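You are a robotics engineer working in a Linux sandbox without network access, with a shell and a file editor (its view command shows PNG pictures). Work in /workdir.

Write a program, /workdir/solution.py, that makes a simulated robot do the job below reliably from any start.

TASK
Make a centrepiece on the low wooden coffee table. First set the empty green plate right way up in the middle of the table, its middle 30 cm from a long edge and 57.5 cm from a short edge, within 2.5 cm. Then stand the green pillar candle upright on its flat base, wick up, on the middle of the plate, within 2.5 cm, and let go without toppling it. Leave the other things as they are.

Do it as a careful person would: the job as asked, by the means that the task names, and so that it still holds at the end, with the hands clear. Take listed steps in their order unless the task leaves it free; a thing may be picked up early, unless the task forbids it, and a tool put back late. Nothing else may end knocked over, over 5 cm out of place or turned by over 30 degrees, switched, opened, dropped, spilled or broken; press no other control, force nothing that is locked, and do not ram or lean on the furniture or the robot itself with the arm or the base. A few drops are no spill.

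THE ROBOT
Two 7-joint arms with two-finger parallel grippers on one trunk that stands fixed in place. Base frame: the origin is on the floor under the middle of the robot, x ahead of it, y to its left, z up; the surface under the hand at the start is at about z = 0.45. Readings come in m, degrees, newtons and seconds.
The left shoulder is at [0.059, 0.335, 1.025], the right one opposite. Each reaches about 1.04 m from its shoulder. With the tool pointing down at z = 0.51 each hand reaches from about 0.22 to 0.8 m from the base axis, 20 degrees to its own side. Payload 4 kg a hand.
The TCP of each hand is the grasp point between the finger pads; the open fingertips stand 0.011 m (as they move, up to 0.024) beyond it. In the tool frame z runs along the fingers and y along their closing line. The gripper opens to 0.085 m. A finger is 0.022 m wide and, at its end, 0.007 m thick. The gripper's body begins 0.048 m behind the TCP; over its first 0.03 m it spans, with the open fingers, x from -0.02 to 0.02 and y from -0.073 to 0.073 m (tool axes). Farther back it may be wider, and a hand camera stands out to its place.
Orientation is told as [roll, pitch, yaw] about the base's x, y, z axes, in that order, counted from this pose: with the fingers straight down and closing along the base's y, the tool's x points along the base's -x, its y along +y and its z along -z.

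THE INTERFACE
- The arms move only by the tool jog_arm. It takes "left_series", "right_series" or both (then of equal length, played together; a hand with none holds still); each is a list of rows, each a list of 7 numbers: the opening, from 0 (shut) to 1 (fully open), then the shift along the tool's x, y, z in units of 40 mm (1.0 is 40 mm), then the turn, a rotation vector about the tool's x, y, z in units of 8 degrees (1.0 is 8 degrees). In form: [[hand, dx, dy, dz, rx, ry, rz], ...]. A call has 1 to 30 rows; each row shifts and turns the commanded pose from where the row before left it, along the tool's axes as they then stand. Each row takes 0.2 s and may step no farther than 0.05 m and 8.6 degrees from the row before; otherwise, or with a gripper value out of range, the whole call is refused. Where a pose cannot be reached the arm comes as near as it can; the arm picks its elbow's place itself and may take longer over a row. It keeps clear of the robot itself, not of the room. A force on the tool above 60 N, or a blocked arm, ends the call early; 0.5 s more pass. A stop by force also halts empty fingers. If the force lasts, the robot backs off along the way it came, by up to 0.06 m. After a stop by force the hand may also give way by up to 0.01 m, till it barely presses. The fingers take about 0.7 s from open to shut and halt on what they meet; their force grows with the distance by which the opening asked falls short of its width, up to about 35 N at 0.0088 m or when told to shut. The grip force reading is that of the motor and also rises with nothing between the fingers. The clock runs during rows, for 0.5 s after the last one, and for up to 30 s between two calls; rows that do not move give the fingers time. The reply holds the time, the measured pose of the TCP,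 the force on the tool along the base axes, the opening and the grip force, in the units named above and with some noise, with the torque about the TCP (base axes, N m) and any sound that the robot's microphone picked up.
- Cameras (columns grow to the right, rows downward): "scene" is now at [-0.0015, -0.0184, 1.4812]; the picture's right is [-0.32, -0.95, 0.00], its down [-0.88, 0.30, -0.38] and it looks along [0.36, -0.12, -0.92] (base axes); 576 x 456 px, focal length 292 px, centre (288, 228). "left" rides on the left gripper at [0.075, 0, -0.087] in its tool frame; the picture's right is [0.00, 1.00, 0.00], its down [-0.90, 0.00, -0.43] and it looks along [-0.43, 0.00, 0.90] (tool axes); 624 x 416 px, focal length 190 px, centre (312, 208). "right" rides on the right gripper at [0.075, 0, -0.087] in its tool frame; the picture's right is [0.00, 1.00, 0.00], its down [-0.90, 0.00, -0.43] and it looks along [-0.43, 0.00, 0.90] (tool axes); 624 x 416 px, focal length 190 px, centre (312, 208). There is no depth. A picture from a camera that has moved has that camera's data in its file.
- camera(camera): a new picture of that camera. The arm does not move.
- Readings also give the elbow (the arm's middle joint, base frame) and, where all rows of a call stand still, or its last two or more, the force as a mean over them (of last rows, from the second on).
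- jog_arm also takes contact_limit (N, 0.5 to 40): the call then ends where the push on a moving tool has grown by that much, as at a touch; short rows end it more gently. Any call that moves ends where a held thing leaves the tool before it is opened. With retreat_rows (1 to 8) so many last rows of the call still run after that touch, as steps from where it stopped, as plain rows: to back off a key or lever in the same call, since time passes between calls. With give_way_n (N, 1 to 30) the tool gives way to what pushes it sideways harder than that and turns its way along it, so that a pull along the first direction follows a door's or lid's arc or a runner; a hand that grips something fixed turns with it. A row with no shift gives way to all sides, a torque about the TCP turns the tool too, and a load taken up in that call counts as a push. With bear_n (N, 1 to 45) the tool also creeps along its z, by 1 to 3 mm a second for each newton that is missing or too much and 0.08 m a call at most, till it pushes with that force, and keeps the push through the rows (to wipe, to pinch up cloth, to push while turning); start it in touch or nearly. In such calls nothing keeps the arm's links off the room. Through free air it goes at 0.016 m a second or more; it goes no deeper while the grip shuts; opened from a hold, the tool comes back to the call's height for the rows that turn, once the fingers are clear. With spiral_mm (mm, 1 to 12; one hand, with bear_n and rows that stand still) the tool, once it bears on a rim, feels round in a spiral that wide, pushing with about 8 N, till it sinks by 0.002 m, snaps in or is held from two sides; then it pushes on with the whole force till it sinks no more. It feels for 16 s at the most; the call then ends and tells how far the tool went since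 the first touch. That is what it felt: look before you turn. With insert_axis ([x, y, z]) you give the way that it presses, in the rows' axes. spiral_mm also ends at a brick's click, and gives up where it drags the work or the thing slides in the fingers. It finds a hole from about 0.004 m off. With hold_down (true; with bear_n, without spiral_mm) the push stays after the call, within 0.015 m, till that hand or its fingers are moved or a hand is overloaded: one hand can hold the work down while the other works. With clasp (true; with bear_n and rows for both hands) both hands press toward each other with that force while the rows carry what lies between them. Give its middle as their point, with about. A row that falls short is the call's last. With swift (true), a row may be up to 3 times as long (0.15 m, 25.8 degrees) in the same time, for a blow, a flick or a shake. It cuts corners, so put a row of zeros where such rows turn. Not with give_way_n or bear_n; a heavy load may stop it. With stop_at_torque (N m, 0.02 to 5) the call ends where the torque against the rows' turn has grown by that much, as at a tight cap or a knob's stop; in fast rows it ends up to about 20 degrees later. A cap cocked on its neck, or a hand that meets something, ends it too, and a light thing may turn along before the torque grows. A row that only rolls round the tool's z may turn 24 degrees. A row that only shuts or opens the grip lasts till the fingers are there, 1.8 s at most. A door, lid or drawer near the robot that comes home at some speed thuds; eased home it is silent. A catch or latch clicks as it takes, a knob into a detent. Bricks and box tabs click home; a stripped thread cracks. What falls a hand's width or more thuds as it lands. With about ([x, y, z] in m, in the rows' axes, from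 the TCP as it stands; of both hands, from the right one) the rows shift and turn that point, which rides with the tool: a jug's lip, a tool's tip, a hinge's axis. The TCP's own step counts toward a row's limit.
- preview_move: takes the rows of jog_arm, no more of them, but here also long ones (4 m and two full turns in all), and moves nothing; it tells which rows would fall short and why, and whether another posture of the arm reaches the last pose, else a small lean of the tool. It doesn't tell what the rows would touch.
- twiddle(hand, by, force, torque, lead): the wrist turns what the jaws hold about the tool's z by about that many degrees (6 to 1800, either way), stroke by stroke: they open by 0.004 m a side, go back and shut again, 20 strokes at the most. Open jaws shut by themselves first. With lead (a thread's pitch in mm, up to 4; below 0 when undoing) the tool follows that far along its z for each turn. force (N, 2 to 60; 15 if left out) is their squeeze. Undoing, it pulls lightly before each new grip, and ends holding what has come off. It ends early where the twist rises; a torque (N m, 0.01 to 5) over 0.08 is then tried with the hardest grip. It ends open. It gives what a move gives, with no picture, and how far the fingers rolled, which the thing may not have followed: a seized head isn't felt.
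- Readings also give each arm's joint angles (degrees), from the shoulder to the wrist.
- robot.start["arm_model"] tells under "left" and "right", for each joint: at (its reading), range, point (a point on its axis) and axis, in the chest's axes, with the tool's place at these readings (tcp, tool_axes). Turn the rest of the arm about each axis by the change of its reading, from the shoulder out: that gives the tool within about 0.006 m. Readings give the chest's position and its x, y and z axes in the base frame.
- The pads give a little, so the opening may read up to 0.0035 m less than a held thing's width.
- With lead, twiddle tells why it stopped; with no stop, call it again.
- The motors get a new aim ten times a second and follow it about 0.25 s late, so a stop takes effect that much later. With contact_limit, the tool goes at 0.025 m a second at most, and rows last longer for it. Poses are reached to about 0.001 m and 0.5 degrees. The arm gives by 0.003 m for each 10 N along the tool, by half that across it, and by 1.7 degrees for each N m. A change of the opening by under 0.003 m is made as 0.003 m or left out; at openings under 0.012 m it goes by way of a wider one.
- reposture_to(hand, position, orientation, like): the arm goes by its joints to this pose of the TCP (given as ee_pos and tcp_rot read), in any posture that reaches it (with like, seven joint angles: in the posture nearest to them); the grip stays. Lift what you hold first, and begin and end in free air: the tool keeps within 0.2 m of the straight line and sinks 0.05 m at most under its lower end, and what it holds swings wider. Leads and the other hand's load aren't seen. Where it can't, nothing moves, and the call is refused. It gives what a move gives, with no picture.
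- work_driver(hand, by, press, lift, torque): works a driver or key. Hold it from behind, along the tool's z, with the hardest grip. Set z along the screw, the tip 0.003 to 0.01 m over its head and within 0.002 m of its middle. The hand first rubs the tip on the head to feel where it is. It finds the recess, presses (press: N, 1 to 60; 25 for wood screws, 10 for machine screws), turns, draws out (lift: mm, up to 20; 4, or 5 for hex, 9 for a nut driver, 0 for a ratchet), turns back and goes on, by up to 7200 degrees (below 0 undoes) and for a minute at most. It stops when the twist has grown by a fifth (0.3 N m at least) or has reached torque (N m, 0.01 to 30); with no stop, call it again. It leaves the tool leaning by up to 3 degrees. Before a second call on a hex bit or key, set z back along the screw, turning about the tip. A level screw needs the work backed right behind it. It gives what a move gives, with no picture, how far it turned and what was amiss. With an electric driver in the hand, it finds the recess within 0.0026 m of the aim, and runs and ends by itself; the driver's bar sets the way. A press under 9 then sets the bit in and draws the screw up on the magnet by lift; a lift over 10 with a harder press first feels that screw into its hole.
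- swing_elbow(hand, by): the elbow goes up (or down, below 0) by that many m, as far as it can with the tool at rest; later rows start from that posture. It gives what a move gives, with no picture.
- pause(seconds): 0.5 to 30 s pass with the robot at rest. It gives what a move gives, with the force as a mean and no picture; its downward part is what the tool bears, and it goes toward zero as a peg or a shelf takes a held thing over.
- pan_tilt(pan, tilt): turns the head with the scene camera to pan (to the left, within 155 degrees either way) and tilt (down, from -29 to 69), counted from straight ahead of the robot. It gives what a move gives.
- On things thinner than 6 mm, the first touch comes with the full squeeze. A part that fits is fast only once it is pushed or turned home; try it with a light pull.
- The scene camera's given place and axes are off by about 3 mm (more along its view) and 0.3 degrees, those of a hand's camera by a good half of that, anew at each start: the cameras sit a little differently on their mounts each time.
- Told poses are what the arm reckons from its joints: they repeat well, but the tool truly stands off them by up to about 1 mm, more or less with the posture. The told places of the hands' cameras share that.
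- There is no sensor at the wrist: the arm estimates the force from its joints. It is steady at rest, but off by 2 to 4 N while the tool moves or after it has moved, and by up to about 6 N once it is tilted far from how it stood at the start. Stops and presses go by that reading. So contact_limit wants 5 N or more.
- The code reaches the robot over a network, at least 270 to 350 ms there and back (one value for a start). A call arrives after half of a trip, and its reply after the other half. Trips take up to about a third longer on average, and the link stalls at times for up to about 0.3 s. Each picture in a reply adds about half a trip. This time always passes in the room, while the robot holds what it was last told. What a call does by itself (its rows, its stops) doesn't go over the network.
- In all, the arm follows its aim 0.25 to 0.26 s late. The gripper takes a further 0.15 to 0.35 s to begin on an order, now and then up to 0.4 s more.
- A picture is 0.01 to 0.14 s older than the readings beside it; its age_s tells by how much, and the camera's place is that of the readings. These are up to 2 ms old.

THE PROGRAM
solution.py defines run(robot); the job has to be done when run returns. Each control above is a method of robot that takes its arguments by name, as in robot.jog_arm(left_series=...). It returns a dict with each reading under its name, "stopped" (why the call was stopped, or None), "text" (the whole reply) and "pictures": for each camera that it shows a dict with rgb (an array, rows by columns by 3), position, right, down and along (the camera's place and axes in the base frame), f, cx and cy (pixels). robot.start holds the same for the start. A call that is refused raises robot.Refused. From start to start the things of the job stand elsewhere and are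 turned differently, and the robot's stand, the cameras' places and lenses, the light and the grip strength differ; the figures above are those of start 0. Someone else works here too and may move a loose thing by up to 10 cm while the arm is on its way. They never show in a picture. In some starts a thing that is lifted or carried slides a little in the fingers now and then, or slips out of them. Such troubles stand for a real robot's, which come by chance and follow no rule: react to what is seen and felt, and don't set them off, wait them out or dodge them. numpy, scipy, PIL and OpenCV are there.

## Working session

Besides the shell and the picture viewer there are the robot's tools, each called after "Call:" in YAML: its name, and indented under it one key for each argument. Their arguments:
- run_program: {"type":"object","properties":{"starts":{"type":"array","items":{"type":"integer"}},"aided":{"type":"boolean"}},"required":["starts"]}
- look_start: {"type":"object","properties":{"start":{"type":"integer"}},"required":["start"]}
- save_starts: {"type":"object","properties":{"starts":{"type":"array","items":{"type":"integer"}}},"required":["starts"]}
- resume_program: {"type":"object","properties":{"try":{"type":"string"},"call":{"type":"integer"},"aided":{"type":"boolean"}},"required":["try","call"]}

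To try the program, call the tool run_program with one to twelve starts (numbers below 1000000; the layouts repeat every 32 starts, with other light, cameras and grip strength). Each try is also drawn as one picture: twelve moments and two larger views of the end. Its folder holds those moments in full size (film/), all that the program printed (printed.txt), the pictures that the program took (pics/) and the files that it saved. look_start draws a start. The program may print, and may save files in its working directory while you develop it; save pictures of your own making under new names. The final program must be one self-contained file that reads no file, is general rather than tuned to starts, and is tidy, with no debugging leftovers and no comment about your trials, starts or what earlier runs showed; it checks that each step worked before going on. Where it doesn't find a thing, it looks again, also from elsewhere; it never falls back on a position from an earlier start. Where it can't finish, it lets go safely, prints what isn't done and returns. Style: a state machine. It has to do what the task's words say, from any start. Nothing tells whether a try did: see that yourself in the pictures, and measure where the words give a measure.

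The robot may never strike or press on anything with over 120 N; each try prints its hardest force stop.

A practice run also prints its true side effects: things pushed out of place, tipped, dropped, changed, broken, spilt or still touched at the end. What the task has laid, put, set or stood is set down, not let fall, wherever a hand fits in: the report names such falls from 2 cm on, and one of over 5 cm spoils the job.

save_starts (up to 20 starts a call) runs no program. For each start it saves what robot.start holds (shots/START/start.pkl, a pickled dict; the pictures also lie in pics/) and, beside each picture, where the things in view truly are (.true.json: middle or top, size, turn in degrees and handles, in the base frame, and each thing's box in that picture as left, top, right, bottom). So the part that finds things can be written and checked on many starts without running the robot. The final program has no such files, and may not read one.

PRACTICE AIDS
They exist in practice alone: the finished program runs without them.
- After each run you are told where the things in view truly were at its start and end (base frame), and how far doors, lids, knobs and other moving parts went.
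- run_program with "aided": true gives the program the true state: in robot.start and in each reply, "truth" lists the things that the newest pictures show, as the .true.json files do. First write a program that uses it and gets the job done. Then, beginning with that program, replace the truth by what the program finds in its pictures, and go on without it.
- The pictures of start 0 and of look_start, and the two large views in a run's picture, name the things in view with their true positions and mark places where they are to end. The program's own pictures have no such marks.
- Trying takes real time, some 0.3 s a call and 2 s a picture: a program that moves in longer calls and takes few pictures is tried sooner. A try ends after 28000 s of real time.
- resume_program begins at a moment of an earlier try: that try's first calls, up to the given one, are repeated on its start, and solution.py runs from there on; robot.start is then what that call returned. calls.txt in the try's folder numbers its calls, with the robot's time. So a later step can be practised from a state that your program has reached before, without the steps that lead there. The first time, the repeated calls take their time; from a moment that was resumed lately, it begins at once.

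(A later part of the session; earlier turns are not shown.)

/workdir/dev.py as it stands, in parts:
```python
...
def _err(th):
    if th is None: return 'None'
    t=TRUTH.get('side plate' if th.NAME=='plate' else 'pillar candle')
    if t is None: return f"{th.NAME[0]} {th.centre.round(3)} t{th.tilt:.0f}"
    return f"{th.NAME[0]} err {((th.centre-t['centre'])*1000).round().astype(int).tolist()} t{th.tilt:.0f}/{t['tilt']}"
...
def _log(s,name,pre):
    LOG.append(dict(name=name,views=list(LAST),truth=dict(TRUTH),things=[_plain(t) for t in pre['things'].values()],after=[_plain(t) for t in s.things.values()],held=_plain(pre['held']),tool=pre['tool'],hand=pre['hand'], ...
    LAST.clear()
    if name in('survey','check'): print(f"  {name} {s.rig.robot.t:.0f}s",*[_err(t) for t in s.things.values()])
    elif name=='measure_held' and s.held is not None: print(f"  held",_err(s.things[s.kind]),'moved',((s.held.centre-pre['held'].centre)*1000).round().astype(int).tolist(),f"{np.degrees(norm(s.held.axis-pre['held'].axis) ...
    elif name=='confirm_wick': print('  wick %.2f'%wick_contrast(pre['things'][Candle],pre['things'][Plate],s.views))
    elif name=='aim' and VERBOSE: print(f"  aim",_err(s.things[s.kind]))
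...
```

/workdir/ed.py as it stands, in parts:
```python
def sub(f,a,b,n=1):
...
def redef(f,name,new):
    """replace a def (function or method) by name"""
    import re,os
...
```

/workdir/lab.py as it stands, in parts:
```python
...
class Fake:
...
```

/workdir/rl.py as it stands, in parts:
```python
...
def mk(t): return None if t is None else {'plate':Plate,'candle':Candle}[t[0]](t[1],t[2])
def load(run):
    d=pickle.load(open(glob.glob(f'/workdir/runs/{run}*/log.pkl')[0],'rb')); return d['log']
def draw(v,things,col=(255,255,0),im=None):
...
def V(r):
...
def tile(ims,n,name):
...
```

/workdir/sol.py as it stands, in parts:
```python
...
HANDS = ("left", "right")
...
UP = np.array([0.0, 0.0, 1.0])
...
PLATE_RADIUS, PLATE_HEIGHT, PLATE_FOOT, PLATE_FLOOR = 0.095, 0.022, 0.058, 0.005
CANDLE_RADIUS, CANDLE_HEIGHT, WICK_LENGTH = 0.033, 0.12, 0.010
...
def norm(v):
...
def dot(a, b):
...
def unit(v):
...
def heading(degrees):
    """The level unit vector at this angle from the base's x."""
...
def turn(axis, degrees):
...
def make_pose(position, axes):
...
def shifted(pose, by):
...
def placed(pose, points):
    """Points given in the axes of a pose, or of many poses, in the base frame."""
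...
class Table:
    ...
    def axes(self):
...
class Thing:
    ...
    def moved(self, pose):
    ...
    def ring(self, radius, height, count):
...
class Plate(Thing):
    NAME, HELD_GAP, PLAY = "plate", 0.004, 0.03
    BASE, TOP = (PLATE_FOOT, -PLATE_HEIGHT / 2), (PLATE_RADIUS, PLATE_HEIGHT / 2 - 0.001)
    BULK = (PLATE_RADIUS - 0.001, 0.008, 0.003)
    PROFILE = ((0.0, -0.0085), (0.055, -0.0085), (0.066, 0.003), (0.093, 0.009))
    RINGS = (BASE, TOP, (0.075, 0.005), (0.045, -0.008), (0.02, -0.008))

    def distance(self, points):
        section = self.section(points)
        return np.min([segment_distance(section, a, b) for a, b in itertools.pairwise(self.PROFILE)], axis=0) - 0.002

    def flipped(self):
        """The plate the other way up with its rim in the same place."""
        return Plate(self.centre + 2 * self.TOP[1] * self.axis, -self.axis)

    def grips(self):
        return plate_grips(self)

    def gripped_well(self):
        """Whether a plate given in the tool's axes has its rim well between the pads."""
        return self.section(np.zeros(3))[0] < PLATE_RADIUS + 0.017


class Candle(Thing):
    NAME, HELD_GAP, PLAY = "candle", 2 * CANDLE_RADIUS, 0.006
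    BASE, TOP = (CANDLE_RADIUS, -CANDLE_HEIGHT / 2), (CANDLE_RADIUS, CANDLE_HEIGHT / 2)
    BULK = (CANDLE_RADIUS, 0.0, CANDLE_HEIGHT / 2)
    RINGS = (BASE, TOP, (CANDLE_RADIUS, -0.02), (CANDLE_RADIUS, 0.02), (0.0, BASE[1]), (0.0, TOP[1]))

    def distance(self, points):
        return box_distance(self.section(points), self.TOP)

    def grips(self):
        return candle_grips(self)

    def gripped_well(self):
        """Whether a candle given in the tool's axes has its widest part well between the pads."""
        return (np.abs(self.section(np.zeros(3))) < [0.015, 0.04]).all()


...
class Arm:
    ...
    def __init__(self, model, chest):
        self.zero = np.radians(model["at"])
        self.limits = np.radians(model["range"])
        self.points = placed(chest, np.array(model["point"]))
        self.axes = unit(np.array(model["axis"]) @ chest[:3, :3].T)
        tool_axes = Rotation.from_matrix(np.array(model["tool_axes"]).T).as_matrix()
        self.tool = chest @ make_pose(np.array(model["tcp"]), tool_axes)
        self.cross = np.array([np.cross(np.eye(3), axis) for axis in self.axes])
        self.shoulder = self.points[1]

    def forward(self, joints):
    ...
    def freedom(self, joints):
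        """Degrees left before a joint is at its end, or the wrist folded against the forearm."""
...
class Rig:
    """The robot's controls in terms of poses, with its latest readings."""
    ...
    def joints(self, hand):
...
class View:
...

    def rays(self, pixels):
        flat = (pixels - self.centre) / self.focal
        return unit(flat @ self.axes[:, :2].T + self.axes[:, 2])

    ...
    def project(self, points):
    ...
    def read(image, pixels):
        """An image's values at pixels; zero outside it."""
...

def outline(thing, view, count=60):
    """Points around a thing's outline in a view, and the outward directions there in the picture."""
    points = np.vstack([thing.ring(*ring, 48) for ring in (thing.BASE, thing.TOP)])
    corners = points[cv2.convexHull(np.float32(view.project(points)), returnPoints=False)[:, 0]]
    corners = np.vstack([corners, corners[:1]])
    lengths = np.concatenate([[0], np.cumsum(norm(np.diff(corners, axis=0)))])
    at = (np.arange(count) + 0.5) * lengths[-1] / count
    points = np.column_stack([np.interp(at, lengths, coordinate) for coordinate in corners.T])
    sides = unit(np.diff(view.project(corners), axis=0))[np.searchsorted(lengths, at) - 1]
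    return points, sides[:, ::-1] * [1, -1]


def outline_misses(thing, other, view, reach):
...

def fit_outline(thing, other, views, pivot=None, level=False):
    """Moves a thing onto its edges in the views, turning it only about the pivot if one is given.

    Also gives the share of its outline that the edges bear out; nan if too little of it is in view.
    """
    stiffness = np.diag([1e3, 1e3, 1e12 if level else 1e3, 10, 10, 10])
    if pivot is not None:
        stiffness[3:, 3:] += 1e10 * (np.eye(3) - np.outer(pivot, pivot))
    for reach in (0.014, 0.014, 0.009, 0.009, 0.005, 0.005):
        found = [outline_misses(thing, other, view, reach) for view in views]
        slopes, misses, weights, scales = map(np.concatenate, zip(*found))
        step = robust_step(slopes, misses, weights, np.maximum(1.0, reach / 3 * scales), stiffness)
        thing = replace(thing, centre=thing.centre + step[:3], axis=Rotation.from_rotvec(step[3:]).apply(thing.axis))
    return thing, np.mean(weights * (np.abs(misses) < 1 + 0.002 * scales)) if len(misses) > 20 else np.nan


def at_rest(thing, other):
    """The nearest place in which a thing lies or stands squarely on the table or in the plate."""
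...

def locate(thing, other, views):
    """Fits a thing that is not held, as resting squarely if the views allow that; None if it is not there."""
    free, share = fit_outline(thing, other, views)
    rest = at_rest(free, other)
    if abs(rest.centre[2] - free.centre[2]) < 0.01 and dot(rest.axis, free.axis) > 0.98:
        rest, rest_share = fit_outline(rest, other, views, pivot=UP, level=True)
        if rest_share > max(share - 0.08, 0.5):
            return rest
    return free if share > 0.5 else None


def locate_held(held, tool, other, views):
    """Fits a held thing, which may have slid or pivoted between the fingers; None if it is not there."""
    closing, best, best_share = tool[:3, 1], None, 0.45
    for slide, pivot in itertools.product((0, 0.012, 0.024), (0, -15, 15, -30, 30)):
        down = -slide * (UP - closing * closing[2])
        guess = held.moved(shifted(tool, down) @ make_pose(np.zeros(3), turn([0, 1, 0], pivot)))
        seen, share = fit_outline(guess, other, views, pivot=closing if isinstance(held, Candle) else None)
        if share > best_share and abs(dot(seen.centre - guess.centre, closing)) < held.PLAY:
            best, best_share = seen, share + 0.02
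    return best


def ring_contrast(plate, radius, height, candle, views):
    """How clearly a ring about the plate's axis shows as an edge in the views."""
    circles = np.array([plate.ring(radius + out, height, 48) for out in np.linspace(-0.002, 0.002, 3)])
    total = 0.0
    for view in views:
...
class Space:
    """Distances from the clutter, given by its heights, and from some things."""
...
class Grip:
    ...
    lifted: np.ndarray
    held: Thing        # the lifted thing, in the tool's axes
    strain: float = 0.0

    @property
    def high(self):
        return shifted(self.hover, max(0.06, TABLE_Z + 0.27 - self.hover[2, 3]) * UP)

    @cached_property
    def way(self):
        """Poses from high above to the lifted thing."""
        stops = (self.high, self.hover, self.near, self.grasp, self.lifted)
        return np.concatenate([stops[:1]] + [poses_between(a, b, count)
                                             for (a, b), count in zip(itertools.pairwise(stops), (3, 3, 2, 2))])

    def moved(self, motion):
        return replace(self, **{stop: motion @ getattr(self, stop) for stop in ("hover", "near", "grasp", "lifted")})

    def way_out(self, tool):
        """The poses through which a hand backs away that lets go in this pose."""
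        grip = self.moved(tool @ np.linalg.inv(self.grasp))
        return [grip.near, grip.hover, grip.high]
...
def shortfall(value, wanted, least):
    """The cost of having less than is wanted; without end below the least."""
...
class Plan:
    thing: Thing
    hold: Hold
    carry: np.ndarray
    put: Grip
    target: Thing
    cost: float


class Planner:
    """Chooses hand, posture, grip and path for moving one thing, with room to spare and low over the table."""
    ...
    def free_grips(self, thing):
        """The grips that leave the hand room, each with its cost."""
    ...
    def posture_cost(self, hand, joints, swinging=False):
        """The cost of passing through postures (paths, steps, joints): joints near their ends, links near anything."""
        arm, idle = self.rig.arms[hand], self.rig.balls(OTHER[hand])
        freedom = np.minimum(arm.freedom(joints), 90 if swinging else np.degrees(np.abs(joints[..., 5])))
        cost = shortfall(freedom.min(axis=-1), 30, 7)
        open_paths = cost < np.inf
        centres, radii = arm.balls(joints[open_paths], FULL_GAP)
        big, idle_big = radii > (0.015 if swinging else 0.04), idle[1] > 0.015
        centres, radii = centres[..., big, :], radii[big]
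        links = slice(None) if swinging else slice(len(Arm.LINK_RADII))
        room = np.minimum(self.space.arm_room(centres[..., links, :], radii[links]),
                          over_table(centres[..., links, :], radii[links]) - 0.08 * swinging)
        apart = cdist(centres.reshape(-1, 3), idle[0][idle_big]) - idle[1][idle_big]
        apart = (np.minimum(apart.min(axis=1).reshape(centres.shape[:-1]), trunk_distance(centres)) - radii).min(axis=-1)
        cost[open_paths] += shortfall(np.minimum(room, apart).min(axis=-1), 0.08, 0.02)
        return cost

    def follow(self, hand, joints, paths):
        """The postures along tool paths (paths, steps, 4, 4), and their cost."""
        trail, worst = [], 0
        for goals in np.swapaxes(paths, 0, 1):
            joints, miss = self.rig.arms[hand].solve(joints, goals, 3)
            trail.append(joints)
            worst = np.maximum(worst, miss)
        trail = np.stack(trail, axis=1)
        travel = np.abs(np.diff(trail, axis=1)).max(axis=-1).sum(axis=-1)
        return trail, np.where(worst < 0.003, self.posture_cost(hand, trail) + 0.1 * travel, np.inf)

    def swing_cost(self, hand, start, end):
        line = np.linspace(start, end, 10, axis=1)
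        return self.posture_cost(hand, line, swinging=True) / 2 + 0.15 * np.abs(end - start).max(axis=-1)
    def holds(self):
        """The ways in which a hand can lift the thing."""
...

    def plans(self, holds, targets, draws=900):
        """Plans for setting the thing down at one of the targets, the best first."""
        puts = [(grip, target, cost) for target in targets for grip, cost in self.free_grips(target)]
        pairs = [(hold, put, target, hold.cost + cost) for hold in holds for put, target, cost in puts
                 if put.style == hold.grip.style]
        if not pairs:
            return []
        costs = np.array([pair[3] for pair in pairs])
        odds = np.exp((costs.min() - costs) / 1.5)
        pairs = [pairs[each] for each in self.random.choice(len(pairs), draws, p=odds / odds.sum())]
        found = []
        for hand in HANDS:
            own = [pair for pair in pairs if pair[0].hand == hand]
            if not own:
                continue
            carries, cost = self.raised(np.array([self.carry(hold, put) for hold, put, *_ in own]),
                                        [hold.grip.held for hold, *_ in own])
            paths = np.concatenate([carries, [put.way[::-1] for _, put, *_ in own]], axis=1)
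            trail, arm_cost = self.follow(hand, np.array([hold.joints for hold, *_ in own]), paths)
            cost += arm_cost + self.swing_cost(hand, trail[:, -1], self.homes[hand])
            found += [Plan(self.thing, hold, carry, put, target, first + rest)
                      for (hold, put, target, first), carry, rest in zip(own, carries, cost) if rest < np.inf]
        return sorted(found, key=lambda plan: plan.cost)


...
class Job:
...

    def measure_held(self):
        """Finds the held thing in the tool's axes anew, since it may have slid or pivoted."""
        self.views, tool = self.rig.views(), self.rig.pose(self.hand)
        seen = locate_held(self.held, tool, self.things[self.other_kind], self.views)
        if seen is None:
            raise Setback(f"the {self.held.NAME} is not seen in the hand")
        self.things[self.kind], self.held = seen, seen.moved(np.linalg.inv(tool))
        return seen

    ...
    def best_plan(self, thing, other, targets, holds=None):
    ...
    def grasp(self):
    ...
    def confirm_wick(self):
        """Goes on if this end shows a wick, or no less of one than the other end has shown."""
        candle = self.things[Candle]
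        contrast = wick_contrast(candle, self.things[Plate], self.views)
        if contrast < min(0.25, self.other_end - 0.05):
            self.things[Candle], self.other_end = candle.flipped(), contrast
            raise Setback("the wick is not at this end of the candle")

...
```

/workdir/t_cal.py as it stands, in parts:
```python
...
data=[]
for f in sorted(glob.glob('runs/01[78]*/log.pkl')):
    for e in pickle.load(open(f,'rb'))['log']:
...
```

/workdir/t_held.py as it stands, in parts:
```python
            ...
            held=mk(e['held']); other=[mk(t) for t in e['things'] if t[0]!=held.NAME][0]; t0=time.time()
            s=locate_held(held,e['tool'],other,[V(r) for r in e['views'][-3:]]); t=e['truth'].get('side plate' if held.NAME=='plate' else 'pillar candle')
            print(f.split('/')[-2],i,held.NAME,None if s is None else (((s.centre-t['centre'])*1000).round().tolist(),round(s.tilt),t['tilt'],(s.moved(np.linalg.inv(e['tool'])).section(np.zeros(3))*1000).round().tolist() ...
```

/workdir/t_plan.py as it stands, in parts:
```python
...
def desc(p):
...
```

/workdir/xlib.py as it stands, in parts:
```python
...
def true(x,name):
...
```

View /workdir/v/t.png

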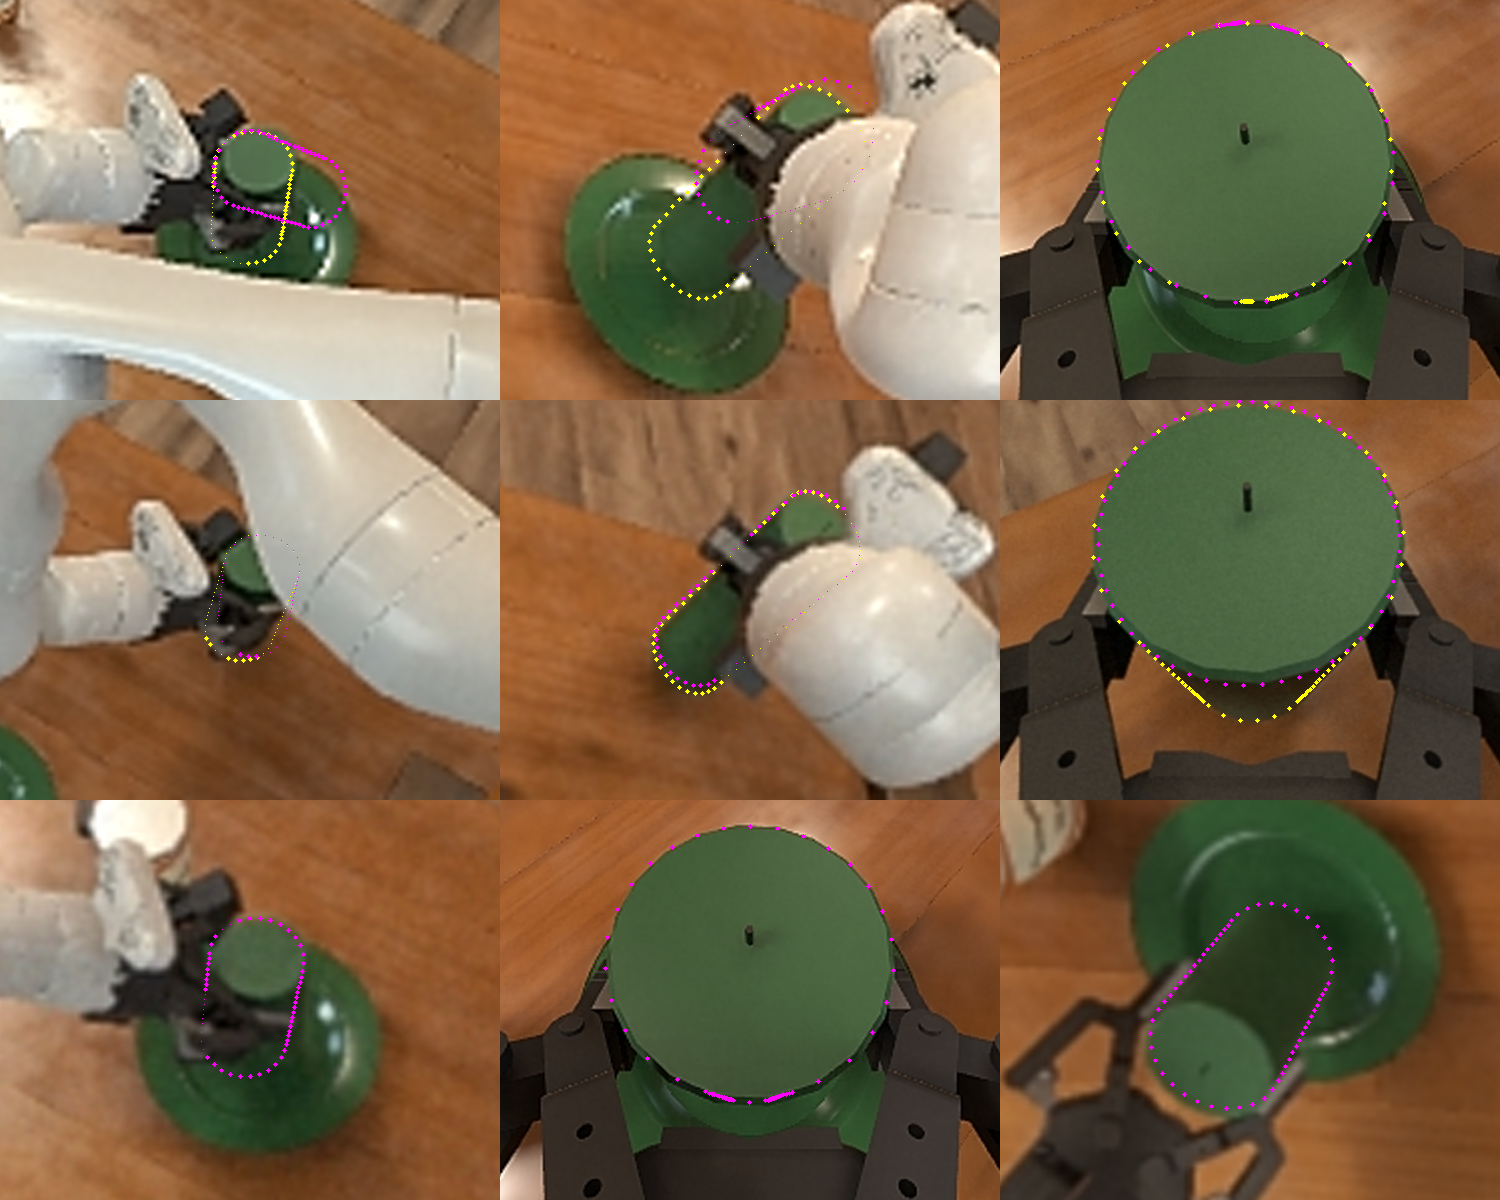

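```bash
cd /workdir && python3 - <<'EOF'
import os; os.chdir('/workdir')
from ed import *
sub('p1','''    RINGS = (BASE, TOP, (0.075, 0.005)''','''    EDGES = (BASE, (0.094, 0.0085))
    RINGS = (BASE, TOP, (0.075, 0.005)''')
sub('p1','''    RINGS = (BASE, TOP, (CANDLE_RADIUS, -0.02)''','''    EDGES = ((0.031, -0.06), (0.0328, -0.058), (0.0328, 0.058), (0.031, 0.06))
    RINGS = (BASE, TOP, (CANDLE_RADIUS, -0.02)''')
redef('p4','outline','''
def outline(thing, view, count=60):
    """Points around a thing's outline in a view, and the outward directions there in the picture."""
    points = np.vstack([thing.ring(*ring, 48) for ring in thing.EDGES])
    corners = points[cv2.convexHull(np.float32(view.project(points)), returnPoints=False)[:, 0]]
    corners = np.vstack([corners, corners[:1]])
    sides = np.diff(view.project(corners), axis=0)
    lengths = np.concatenate([[0], np.cumsum(norm(sides) + 1e-9)])
    at = (np.arange(count) + 0.5) * lengths[-1] / count
    points = np.column_stack([np.interp(at, lengths, coordinate) for coordinate in corners.T])
    return points, unit(sides)[np.searchsorted(lengths, at) - 1, ::-1] * [1, -1]
''')
sub('p4','''def fit_outline(thing, other, views, pivot=None, level=False):
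    """Moves a thing onto its edges in the views, turning it only about the pivot if one is given.

    Also gives the share of its outline that the edges bear out; nan if too little of it is in view.
    """
    stiffness = np.diag([1e3, 1e3, 1e12 if level else 1e3, 10, 10, 10])
    if pivot is not None:
        stiffness[3:, 3:] += 1e10 * (np.eye(3) - np.outer(pivot, pivot))
''','''def fit_outline(thing, other, views, fixed=()):
    """Moves a thing onto its edges in the views; fixed names the shifts (0 to 2) and turns (3 to 5) left out.

    Also gives the share of its outline that the edges bear out; nan if too little of it is in view.
    """
    stiffness = np.diag(np.where(np.isin(range(6), fixed), 1e12, [1e3, 1e3, 1e3, 10, 10, 10]))
''')
redef('p4','locate','''
def locate(thing, other, views):
    """Fits a thing that is not held, as resting squarely if it nearly does; None if it is not there."""
    thing, share = fit_outline(thing, other, views)
    rest = at_rest(thing, other)
    if -0.015 < thing.centre[2] - rest.centre[2] < 0.006 and dot(rest.axis, thing.axis) > np.cos(np.radians(thing.SQUARE)):
        thing, share = fit_outline(rest, other, views, fixed=(2, 3, 4))
    return thing if share > 0.5 else None
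''')
redef('p4','locate_held','''
def locate_held(held, tool, other, views):
    """Fits a held thing, which may have slid or pivoted between the fingers; None if it is not there."""
    closing, best, best_score = tool[:3, 1], None, -np.inf
    for slide, pivot in itertools.product((0, 0.015, 0.03), range(-42, 43, 6)):
        sunk = shifted(tool, -slide * (UP - closing * closing[2]))
        guess = held.moved(sunk @ make_pose(np.zeros(3), turn([0, 1, 0], pivot)))
        seen, share = fit_outline(guess, other, views, fixed=(3, 4, 5))
        if share > 0.45 and abs(dot(seen.centre - guess.centre, closing)) < held.PLAY:
            score = share - 0.015 * np.sqrt(abs(pivot))
            if isinstance(held, Candle):
                score += 0.3 * wick_contrast(seen, other, views, slack=0.0005)
            if score > best_score:
                best, best_score = seen, score
    return best
''')
redef('p4','wick_contrast','''
def wick_contrast(candle, plate, views, slack=0.004):
    """By what share a thin line off the middle of the candle's top is darker than its surroundings, in the nearest view."""
    top = candle.centre + CANDLE_HEIGHT / 2 * candle.axis
    view = min(views, key=lambda view: norm(view.eye - top))
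    line = top + np.linspace(0.2, 0.9, 5)[:, None] * WICK_LENGTH * candle.axis
    nearby = np.dstack(np.meshgrid(*[np.linspace(-slack, slack, 11)] * 2)).reshape(-1, 1, 2) @ view.axes[:, :2].T
    return view.read(view.specks, view.project(line + nearby)).mean(axis=1).max()
''')
sub('p4','wick_contrast(candle, plate, views, slack=0.004)','wick_contrast(candle, views, slack=0.004)')
sub('p4','wick_contrast(seen, other, views,','wick_contrast(seen, views,')
sub('p7','wick_contrast(candle, self.things[Plate], self.views)','wick_contrast(candle, self.views)')
sub('p3','''    def rays(self, pixels):''','''    @cached_property
    def specks(self):
        """By what share each pixel is darker than its surroundings, where it belongs to something small."""
        return cv2.morphologyEx(np.log(self.rgb[..., 1] + 5), cv2.MORPH_BLACKHAT, np.ones((11, 11)))

    def rays(self, pixels):''')
sub('p1','NAME, HELD_GAP, PLAY = "plate", 0.004, 0.03','NAME, HELD_GAP, PLAY, SQUARE = "plate", 0.004, 0.03, 5')
sub('p1','NAME, HELD_GAP, PLAY = "candle", 2 * CANDLE_RADIUS, 0.006','NAME, HELD_GAP, PLAY, SQUARE = "candle", 2 * CANDLE_RADIUS, 0.006, 5')
s=open('dev.py').read().replace("pre['things'][Candle],pre['things'][Plate],s.views","pre['things'][Candle],s.views"); open('dev.py','w').write(s)
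EOF
python3 t_held.py 017 018 | cut -d' ' -f1- | sed 's/\.0//g; s/_start/ /' | awk '{printf "%s | ", $0; if (NR%2==0) print ""}'; echo; python3 - <<'EOF'
import os; os.chdir('/workdir')
from rl import *
ims=[]
for f in sorted(glob.glob('runs/01[78]*/log.pkl')):
    L=pickle.load(open(f,'rb'))['log']; o=[]
    for i,e in enumerate(L):
        if e['name']=='aim' and e['kind']=='candle':
            c=mk(e['after'][1]); vs=[V(r) for r in e['views'][-3:]]; o.append(round(float(wick_contrast(c,vs)),2))
            if '21' in f:
                v=vs[1+HANDS.index(e['hand'])]; q=v.project(c.centre+.06*c.axis); z=4
                ims.append(cv2.warpAffine(v.raw[0]['rgb'],np.float32([[z,0,250-z*q[0]],[0,z,200-z*q[1]]]),(500,400),flags=cv2.INTER_CUBIC))
    print(f[5:16],o)
tile(ims,3,'v/t.png')
EOF
```

```text
017 9 4 plate ([3, -6, 1], 1, 1, [106, 10]) 0.7 | 017 9 5 plate ([2, -4, 2], 1, 2, [106, 8]) 0.7 | 
017 9 11 candle ([1, -4, -1], 90, 90, [30, 24]) 0.8 | 017 9 18 candle ([1, -4, -1], 90, 90, [9, 25]) 0.9 | 
017 9 19 candle ([3, -8, -1], 6, 1, [13, 30]) 0.8 | 017 9 20 candle ([3, -7, -1], 6, 2, [13, 29]) 0.8 | 
018 0 5 candle ([-2, 2, 0], 90, 90, [7, 23]) 0.8 | 018 0 6 candle ([-5, -3, -2], 6, 0, [9, 26]) 0.8 | 
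018 0 7 candle ([-5, -4, -3], 6, 1, [8, 26]) 0.8 | 018 0 16 plate ([-3, -5, -0], 1, 2, [99, 11]) 0.7 | 
018 0 17 plate ([-0, -0, 2], 4, 1, [95, 2]) 0.7 | 018 0 23 candle ([0, -3, -3], 0, 0, [8, 29]) 0.8 | 
018 0 24 candle ([-1, -6, -5], 4, 0, [9, 32]) 0.8 | 018 0 25 candle ([-1, -6, -5], 6, 4, [10, 32]) 0.8 | 
018 1 5 candle ([4, 0, -3], 93, 99, [7, 24]) 0.8 | 018 1 6 candle ([2, -4, -3], 5, 1, [8, 24]) 0.8 | 
018 1 7 candle ([2, -5, -4], 6, 1, [9, 24]) 0.8 | 018 1 17 plate ([-1, 1, -1], 2, 2, [102, 14]) 0.6 | 
018 1 18 plate ([-0, 2, 3], 3, 1, [101, 6]) 0.6 | 018 1 24 candle ([2, -4, -3], 6, 1, [9, 30]) 0.7 | 
018 1 25 candle ([0, 2, -3], 1, 0, [7, 28]) 0.7 | 018 1 26 candle ([5, -2, -4], 6, 1, [10, 31]) 0.7 | 
018 11 4 plate ([2, 3, -0], 1, 2, [106, 13]) 0.6 | 018 11 5 plate ([2, -1, 1], 2, 2, [107, 8]) 0.6 | 
018 11 11 candle ([2, 2, 1], 90, 90, [2, 17]) 0.7 | 018 11 12 candle ([-0, 4, 2], 0, 0, [2, 20]) 0.7 | 
018 11 13 candle ([1, 4, 2], 0, 0, [2, 20]) 0.7 | 018 21 4 plate ([-0, 6, 2], 1, 2, [103, 10]) 0.7 | 
018 21 5 plate ([-1, 8, 1], 2, 1, [111, 10]) 0.6 | 018 21 16 plate ([-2, 8, 1], 1, 2, [102, 9]) 0.6 | 
018 21 17 plate ([0, 4, 2], 4, 1, [100, 3]) 0.6 | 018 21 23 plate ([-2, 9, 1], 1, 2, [105, 9]) 0.6 | 
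018 21 24 plate ([-3, 7, 1], 5, 1, [103, 4]) 0.6 | 018 21 30 plate ([-2, 8, 1], 2, 2, [103, 11]) 0.6 | 
018 21 31 plate ([-1, 7, 1], 2, 1, [103, 7]) 0.6 | 018 21 37 plate ([3, 4, 1], 1, 2, [102, 12]) 0.6 | 
018 21 38 plate ([-5, 5, 9], 5, 1, [95, -5]) 0.6 | 018 21 44 plate ([-1, 8, 1], 1, 2, [104, 11]) 0.6 | 
018 21 45 plate ([0, 7, 1], 2, 1, [108, 8]) 0.6 | 018 21 51 plate ([-2, 8, 1], 1, 2, [104, 9]) 0.6 | 
018 21 52 plate ([-0, 4, 2], 3, 1, [102, 3]) 0.6 | 018 21 58 plate ([-2, 8, 1], 1, 2, [104, 11]) 0.6 | 
018 21 59 plate ([-0, 4, 2], 4, 1, [103, 4]) 0.6 | 018 3 5 candle ([0, -3, 2], 90, 90, [4, 20]) 0.7 | 
018 3 6 candle ([2, -6, 0], 8, 1, [9, 23]) 0.7 | 018 3 7 candle ([1, -2, -0], 42, 47, [6, 20]) 0.7 | 
018 3 8 candle ([2, -4, 0], 6, 1, [8, 23]) 0.7 | 018 3 9 candle ([2, -5, -1], 0, 7, [9, 23]) 0.7 | 
018 3 10 candle ([3, -4, 0], 6, 1, [8, 23]) 0.7 | 018 3 11 candle ([4, -5, -1], 0, 7, [9, 23]) 0.7 | 
018 3 12 candle ([3, -5, 0], 6, 2, [9, 23]) 0.7 | 018 3 17 plate ([3, -2, -1], 1, 2, [103, 14]) 0.6 | 
018 3 18 plate ([1, -2, 3], 4, 1, [105, 3]) 0.6 | 018 3 24 candle ([2, 3, 1], 6, 0, [8, 25]) 0.7 | 
018 3 25 candle ([0, 0, -0], 3, 0, [7, 25]) 0.7 | 018 3 26 candle ([0, 3, 1], 6, 1, [9, 26]) 0.7 | 
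018 7 8 plate ([-1, 4, 3], 1, 1, [104, 9]) 0.6 | 018 7 9 plate ([0, 2, 3], 4, 1, [103, 4]) 0.6 | 
018 7 15 candle ([-2, -1, 1], 90, 90, [30, 20]) 0.7 | 018 7 21 candle ([-1, -1, 1], 90, 90, [5, 22]) 0.7 | 
018 7 28 candle ([-2, -1, 2], 90, 90, [4, 20]) 0.7 | 018 7 29 candle ([1, 3, 2], 5, 1, [7, 21]) 0.7 | 
018 7 30 candle ([2, 5, 2], 6, 0, [9, 21]) 0.7 | 
017_start9/ [0.38, 0.7, 0.84, 0.48, 0.87, 0.92]
018_start0/ [0.27, 0.49, 0.69, 0.36, 0.68, 1.01]
018_start1/ [0.31, 0.46, 0.56, 0.16, 0.33, 0.7]
018_start11 [0.17, 0.3, 0.46]
018_start21 [0.17, 0.12, 0.3]
018_start3/ [0.28, 0.4, 0.71, 0.25, 0.43, 0.69]
018_start7/ [0.24, 0.32, 0.51, 0.25, 0.37, 0.51, 0.22, 0.32, 0.48]
```

View /workdir/v/t.png

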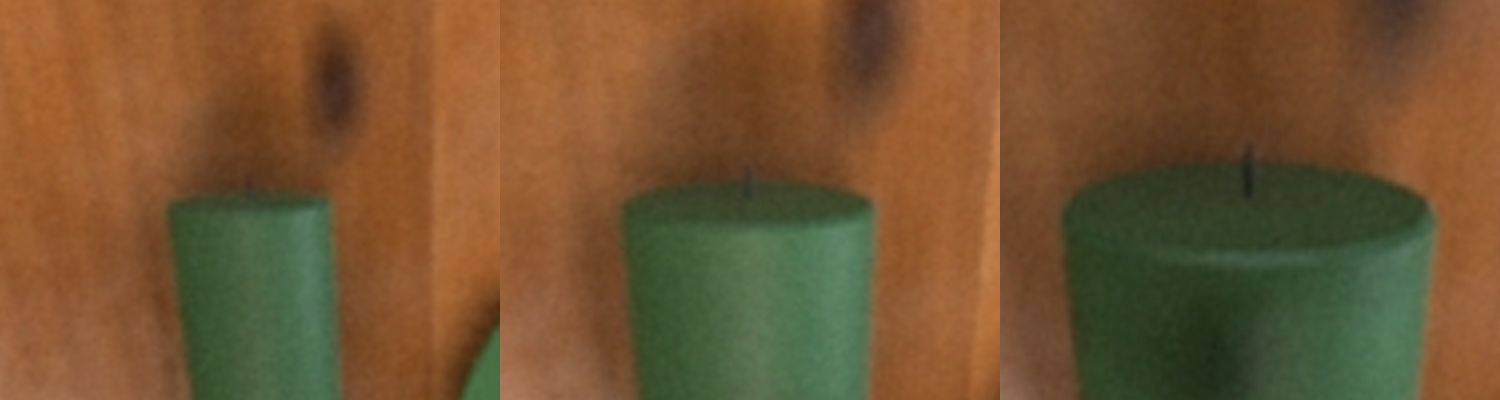

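```bash
cd /workdir && python3 - <<'EOF'
import os; os.chdir('/workdir')
from ed import *
sub('p4','score = share - 0.015 * np.sqrt(abs(pivot))','score = share - 0.06 * (pivot != 0) - 0.001 * abs(pivot)')
sub('p4','score += 0.3 * wick_contrast(seen, views, slack=0.0005)','score += min(0.3, wick_contrast(seen, views, slack=0.0005))')
EOF
cat > t_held.py <<'EOF'
from rl import *
import sys
for run in sys.argv[1:]:
  for f in sorted(glob.glob(f'/workdir/runs/{run}*/log.pkl')):
    for i,e in enumerate(pickle.load(open(f,'rb'))['log']):
        t=e['truth'].get('pillar candle')
        if e['name']=='measure_held' and e['kind']=='candle' and t and (t['tilt']<=1 or t['tilt']==90):
            tool=e['tool']; true=Candle(np.array(t['centre']),UP if t['tilt']<5 else heading(t['yaw']-90.)); held=true.moved(np.linalg.inv(tool)); held=replace(held,axis=unit(held.axis*[1,0,1]))
            vs=[V(r) for r in e['views'][-3:]]; o=[]
            for piv,sl in ((0,0),(12,0),(-12,0),(-30,0),(30,.01),(0,.025)):
                pr=held.moved(make_pose(sl*tool[2,:3],turn([0,1,0],piv)))
                s=locate_held(pr,tool,mk(e['things'][0]),vs)
                o.append(None if s is None else f"{norm(s.centre-true.centre)*1000:.0f}mm/{np.degrees(norm(s.axis-true.axis)):.0f}")
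            print(f.split('/')[-2],i,'lean',round(np.degrees(np.arcsin(-held.axis[2]))),t['tilt'],*o)
EOF
python3 t_held.py 017 018
```

```text
017_start9 11 lean 40 90 4mm/0 4mm/0 4mm/0 4mm/0 4mm/0 4mm/0
017_start9 18 lean 40 90 4mm/0 4mm/0 4mm/0 4mm/0 4mm/0 4mm/0
017_start9 19 lean 40 1 4mm/0 14mm/12 4mm/0 4mm/0 4mm/0 4mm/0
018_start0 5 lean 40 90 3mm/1 3mm/1 3mm/1 3mm/1 3mm/1 3mm/1
018_start0 6 lean 40 0 3mm/0 7mm/6 7mm/6 7mm/6 7mm/6 3mm/0
018_start0 7 lean 41 1 3mm/0 7mm/6 3mm/0 3mm/0 7mm/6 3mm/0
018_start0 23 lean 40 0 4mm/0 4mm/0 4mm/0 4mm/0 4mm/0 4mm/0
018_start0 24 lean 40 0 5mm/0 5mm/0 5mm/0 5mm/0 5mm/0 5mm/0
018_start1 6 lean 30 1 4mm/0 7mm/6 4mm/0 4mm/0 4mm/0 4mm/0
018_start1 7 lean 30 1 4mm/0 12mm/12 4mm/0 4mm/0 6mm/6 4mm/0
018_start1 24 lean 40 1 3mm/0 6mm/6 6mm/6 6mm/6 6mm/6 3mm/0
018_start1 25 lean 40 0 4mm/0 4mm/0 4mm/0 4mm/0 4mm/0 4mm/0
018_start1 26 lean 38 1 3mm/0 11mm/12 7mm/6 7mm/6 7mm/6 3mm/0
018_start11 11 lean 20 90 3mm/0 3mm/0 3mm/0 3mm/0 3mm/0 25mm/24
018_start11 12 lean 20 0 4mm/0 4mm/0 4mm/0 4mm/0 4mm/0 4mm/0
018_start11 13 lean 20 0 5mm/0 7mm/12 5mm/0 5mm/0 5mm/0 5mm/0
018_start3 5 lean 30 90 4mm/0 4mm/0 4mm/0 4mm/0 4mm/0 4mm/0
018_start3 6 lean 30 1 2mm/0 11mm/12 5mm/6 5mm/6 5mm/6 2mm/0
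018_start3 8 lean 30 1 2mm/0 11mm/12 5mm/6 5mm/6 5mm/6 2mm/0
018_start3 10 lean 30 1 2mm/0 5mm/6 5mm/6 5mm/6 5mm/6 2mm/0
018_start3 24 lean 40 0 3mm/0 3mm/6 3mm/6 3mm/6 3mm/6 3mm/0
018_start3 25 lean 40 0 2mm/0 2mm/0 2mm/0 2mm/0 2mm/0 2mm/0
018_start3 26 lean 39 1 3mm/0 8mm/12 3mm/0 3mm/0 3mm/0 3mm/0
018_start7 15 lean 40 90 2mm/1 2mm/1 2mm/1 2mm/1 2mm/1 24mm/35
018_start7 21 lean 39 90 3mm/1 3mm/1 3mm/1 3mm/1 3mm/1 11mm/30
018_start7 28 lean 30 90 3mm/1 3mm/1 3mm/1 3mm/1 3mm/1 23mm/41
018_start7 29 lean 30 1 3mm/0 10mm/12 3mm/0 3mm/0 3mm/0 3mm/0
018_start7 30 lean 29 0 3mm/0 12mm/12 5mm/6 5mm/6 12mm/12 3mm/0
```

```bash
cd /workdir && python3 - <<'EOF'
import os; os.chdir('/workdir')
from ed import *
sub('p6','''        freedom = np.minimum(arm.freedom(joints), 90 if swinging else np.degrees(np.abs(joints[..., 5])))
        cost = shortfall(freedom.min(axis=-1), 30, 7)
''','''        cost = shortfall(arm.freedom(joints).min(axis=-1), 30, 7)
''')
sub('p6','''        travel = np.abs(np.diff(trail, axis=1)).max(axis=-1).sum(axis=-1)
        return trail, np.where(worst < 0.003, self.posture_cost(hand, trail) + 0.1 * travel, np.inf)
''','''        travel = np.abs(np.diff(trail, axis=1)).max(axis=-1)
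        straight = np.degrees(np.abs(trail[..., 5])).min(axis=-1)  # a straight wrist has to spin to turn the tool
        cost = self.posture_cost(hand, trail) + 0.1 * travel.sum(axis=-1) + shortfall(straight, 30, 0) / 2
        return trail, np.where((worst < 0.003) & (travel.max(axis=-1) < 0.6), cost, np.inf)
''')
sub('p6','''    def plans(self, holds, targets, draws=900):
        """Plans for setting the thing down at one of the targets, the best first."""
        puts = [(grip, target, cost) for target in targets for grip, cost in self.free_grips(target)]
        pairs = [(hold, put, target, hold.cost + cost) for hold in holds for put, target, cost in puts
                 if put.style == hold.grip.style]
        if not pairs:
            return []
        costs = np.array([pair[3] for pair in pairs])
        odds = np.exp((costs.min() - costs) / 1.5)
        pairs = [pairs[each] for each in self.random.choice(len(pairs), draws, p=odds / odds.sum())]
        found = []
        for hand in HANDS:
            own = [pair for pair in pairs if pair[0].hand == hand]
            if not own:
                continue
''','''    def best_plan(self, holds, target):
        """Tries pairs of a hold and a way to set the thing down, then more paths for the best pairs; None if all fail."""
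        pairs = [(hold, put, hold.cost + cost) for put, cost in self.free_grips(target) for hold in holds
                 if put.style == hold.grip.style and self.within_reach(hold.hand, put)]
        if not pairs:
            return None
        costs = np.array([cost for *_, cost in pairs])
        order = np.argsort(costs - 1.5 * self.random.gumbel(size=len(costs)))
        plans = self.plans([pairs[each] for each in np.resize(order, 700)], target)
        plans += self.plans([(plan.hold, plan.put, plan.grips_cost) for plan in plans[:8]] * 25, target)
        return min(plans, key=lambda plan: plan.cost, default=None)

    def within_reach(self, hand, grip):
        arm = self.rig.arms[hand]
        return norm(placed(grip.grasp, np.array([0, 0, -arm.TOOL_TO_WRIST]))[0] - arm.shoulder) < arm.span

    def plans(self, pairs, target):
        found = []
        for hand in HANDS:
            own = [pair for pair in pairs if pair[0].hand == hand]
            if not own:
                continue
''')
sub('p6','''            found += [Plan(self.thing, hold, carry, put, target, first + rest)
                      for (hold, put, target, first), carry, rest in zip(own, carries, cost) if rest < np.inf]''','''            found += [Plan(self.thing, hold, carry, put, target, first, first + rest)
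                      for (hold, put, first), carry, rest in zip(own, carries, cost) if rest < np.inf]''')
sub('p6','''    target: Thing
    cost: float''','''    target: Thing
    grips_cost: float
    cost: float''')
sub('p6','''        pairs = [(hold, put, hold.cost + cost) for put, cost in self.free_grips(target) for hold in holds
                 if put.style == hold.grip.style and self.within_reach(hold.hand, put)]
''','''        puts = [(hand, put, cost) for put, cost in self.free_grips(target) for hand in HANDS if self.within_reach(hand, put)]
        pairs = [(hold, put, hold.cost + cost) for hand, put, cost in puts for hold in holds
                 if (hand, put.style) == (hold.hand, hold.grip.style)]
''')
sub('p1','''        self.shoulder = self.points[1]
''','''        self.shoulder, self.span = self.points[1], norm(np.diff(self.points[1::2], axis=0)).sum()
''')
EOF
cat > t_21.py <<'EOF'
from rl import *
from t_plan import desc
import sys
d=pickle.load(open(sys.argv[1]+'/log.pkl','rb')); e=d['log'][0]
rig=Rig(Fake(dict(e['readings'],arm_model=d['model']))); homes={h:rig.joints(h) for h in HANDS}; T=Table(*e['table']); H=e['heights']; p,c=[mk(t) for t in e['after']]
print(rig.arms['left'].span, rig.arms['left'].shoulder, p,c)
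goal=Plate(T.middle+PLATE_HEIGHT/2*UP,UP); top=Candle(T.middle+.065*UP,UP)
P=Planner(rig,homes,Space(T,H,p),c); hs=P.holds(); print(len(hs),sorted({(h.hand,h.grip.style,round(float(np.degrees(np.arcsin(h.grip.grasp[2,1])))),round(h.cost)) for h in hs}))
for x,y in ((.7,.11),(.72,.23),(.6,.2),(.6,.1),(.55,.0),(.5,.2),(.5,-.1)):
    t0=time.time(); pl=P.best_plan(hs,Candle(np.array([x,y,.51]),UP)); print(x,y,round(time.time()-t0,1),pl and desc(pl))
pl=Planner(rig,homes,Space(T,H),p); pl=pl.best_plan(pl.holds(),goal); print('plate',pl and desc(pl))
for x,y in ((.72,.23),(.6,.2),(.6,.1)):
    P=Planner(rig,homes,Space(T,H,goal),Candle(np.array([x,y,.51]),UP)); pl=P.best_plan(P.holds(),top); print('final',x,y,pl and desc(pl))
EOF
python3 t_21.py runs/018_start21
```

```text
0.7352165786622022 [0.05936706 0.33528818 1.0249    ] Plate(centre=array([ 0.70477339, -0.0978137 ,  0.46099988]), axis=array([ 6.76404759e-08, -2.32471893e-08,  1.00000000e+00])) Candle(centre=array([0.69695484, 0.1105935 , 0.4829999 ]), axis=array([ 9.99918063e-01, -1.28010946e-02,  3.98548381e-08]))
25 [('left', (0,), 0, 2), ('left', (0,), 0, 3), ('left', (0,), 0, 4), ('left', (0,), 20, 2), ('left', (0,), 20, 3), ('left', (0,), 20, 4)]
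0.7 0.11 0.1 None
0.72 0.23 1.0 left (0,) pick az-91/el70 put az-30/el0 cost 1.8/8.2 fall 0.029 q0 [-6, 75, -39, 50, 21, 58, -16]
0.6 0.2 0.1 None
0.6 0.1 0.1 None
0.55 0.0 0.1 None
0.5 0.2 0.1 None
0.5 -0.1 1.0 left (0,) pick az-91/el70 put az-60/el0 cost 1.7/11.4 fall 0.139 q0 [-2, 72, -25, 51, 5, 57, -8]
plate right (1,) pick az45/el30 put az45/el30 cost 1.6/4.6 fall 0.038 q0 [-6, 68, 10, 121, -126, 73, 92]
final 0.72 0.23 left (40,) pick az-75/el40 put az-60/el40 cost 0.1/1.8 fall 0.044 q0 [-28, 75, -20, 65, -38, 55, 122]
final 0.6 0.2 left (40,) pick az-105/el40 put az-60/el40 cost 0.5/3.3 fall 0.120 q0 [-13, 75, 4, 57, -46, 83, 141]
final 0.6 0.1 None
```

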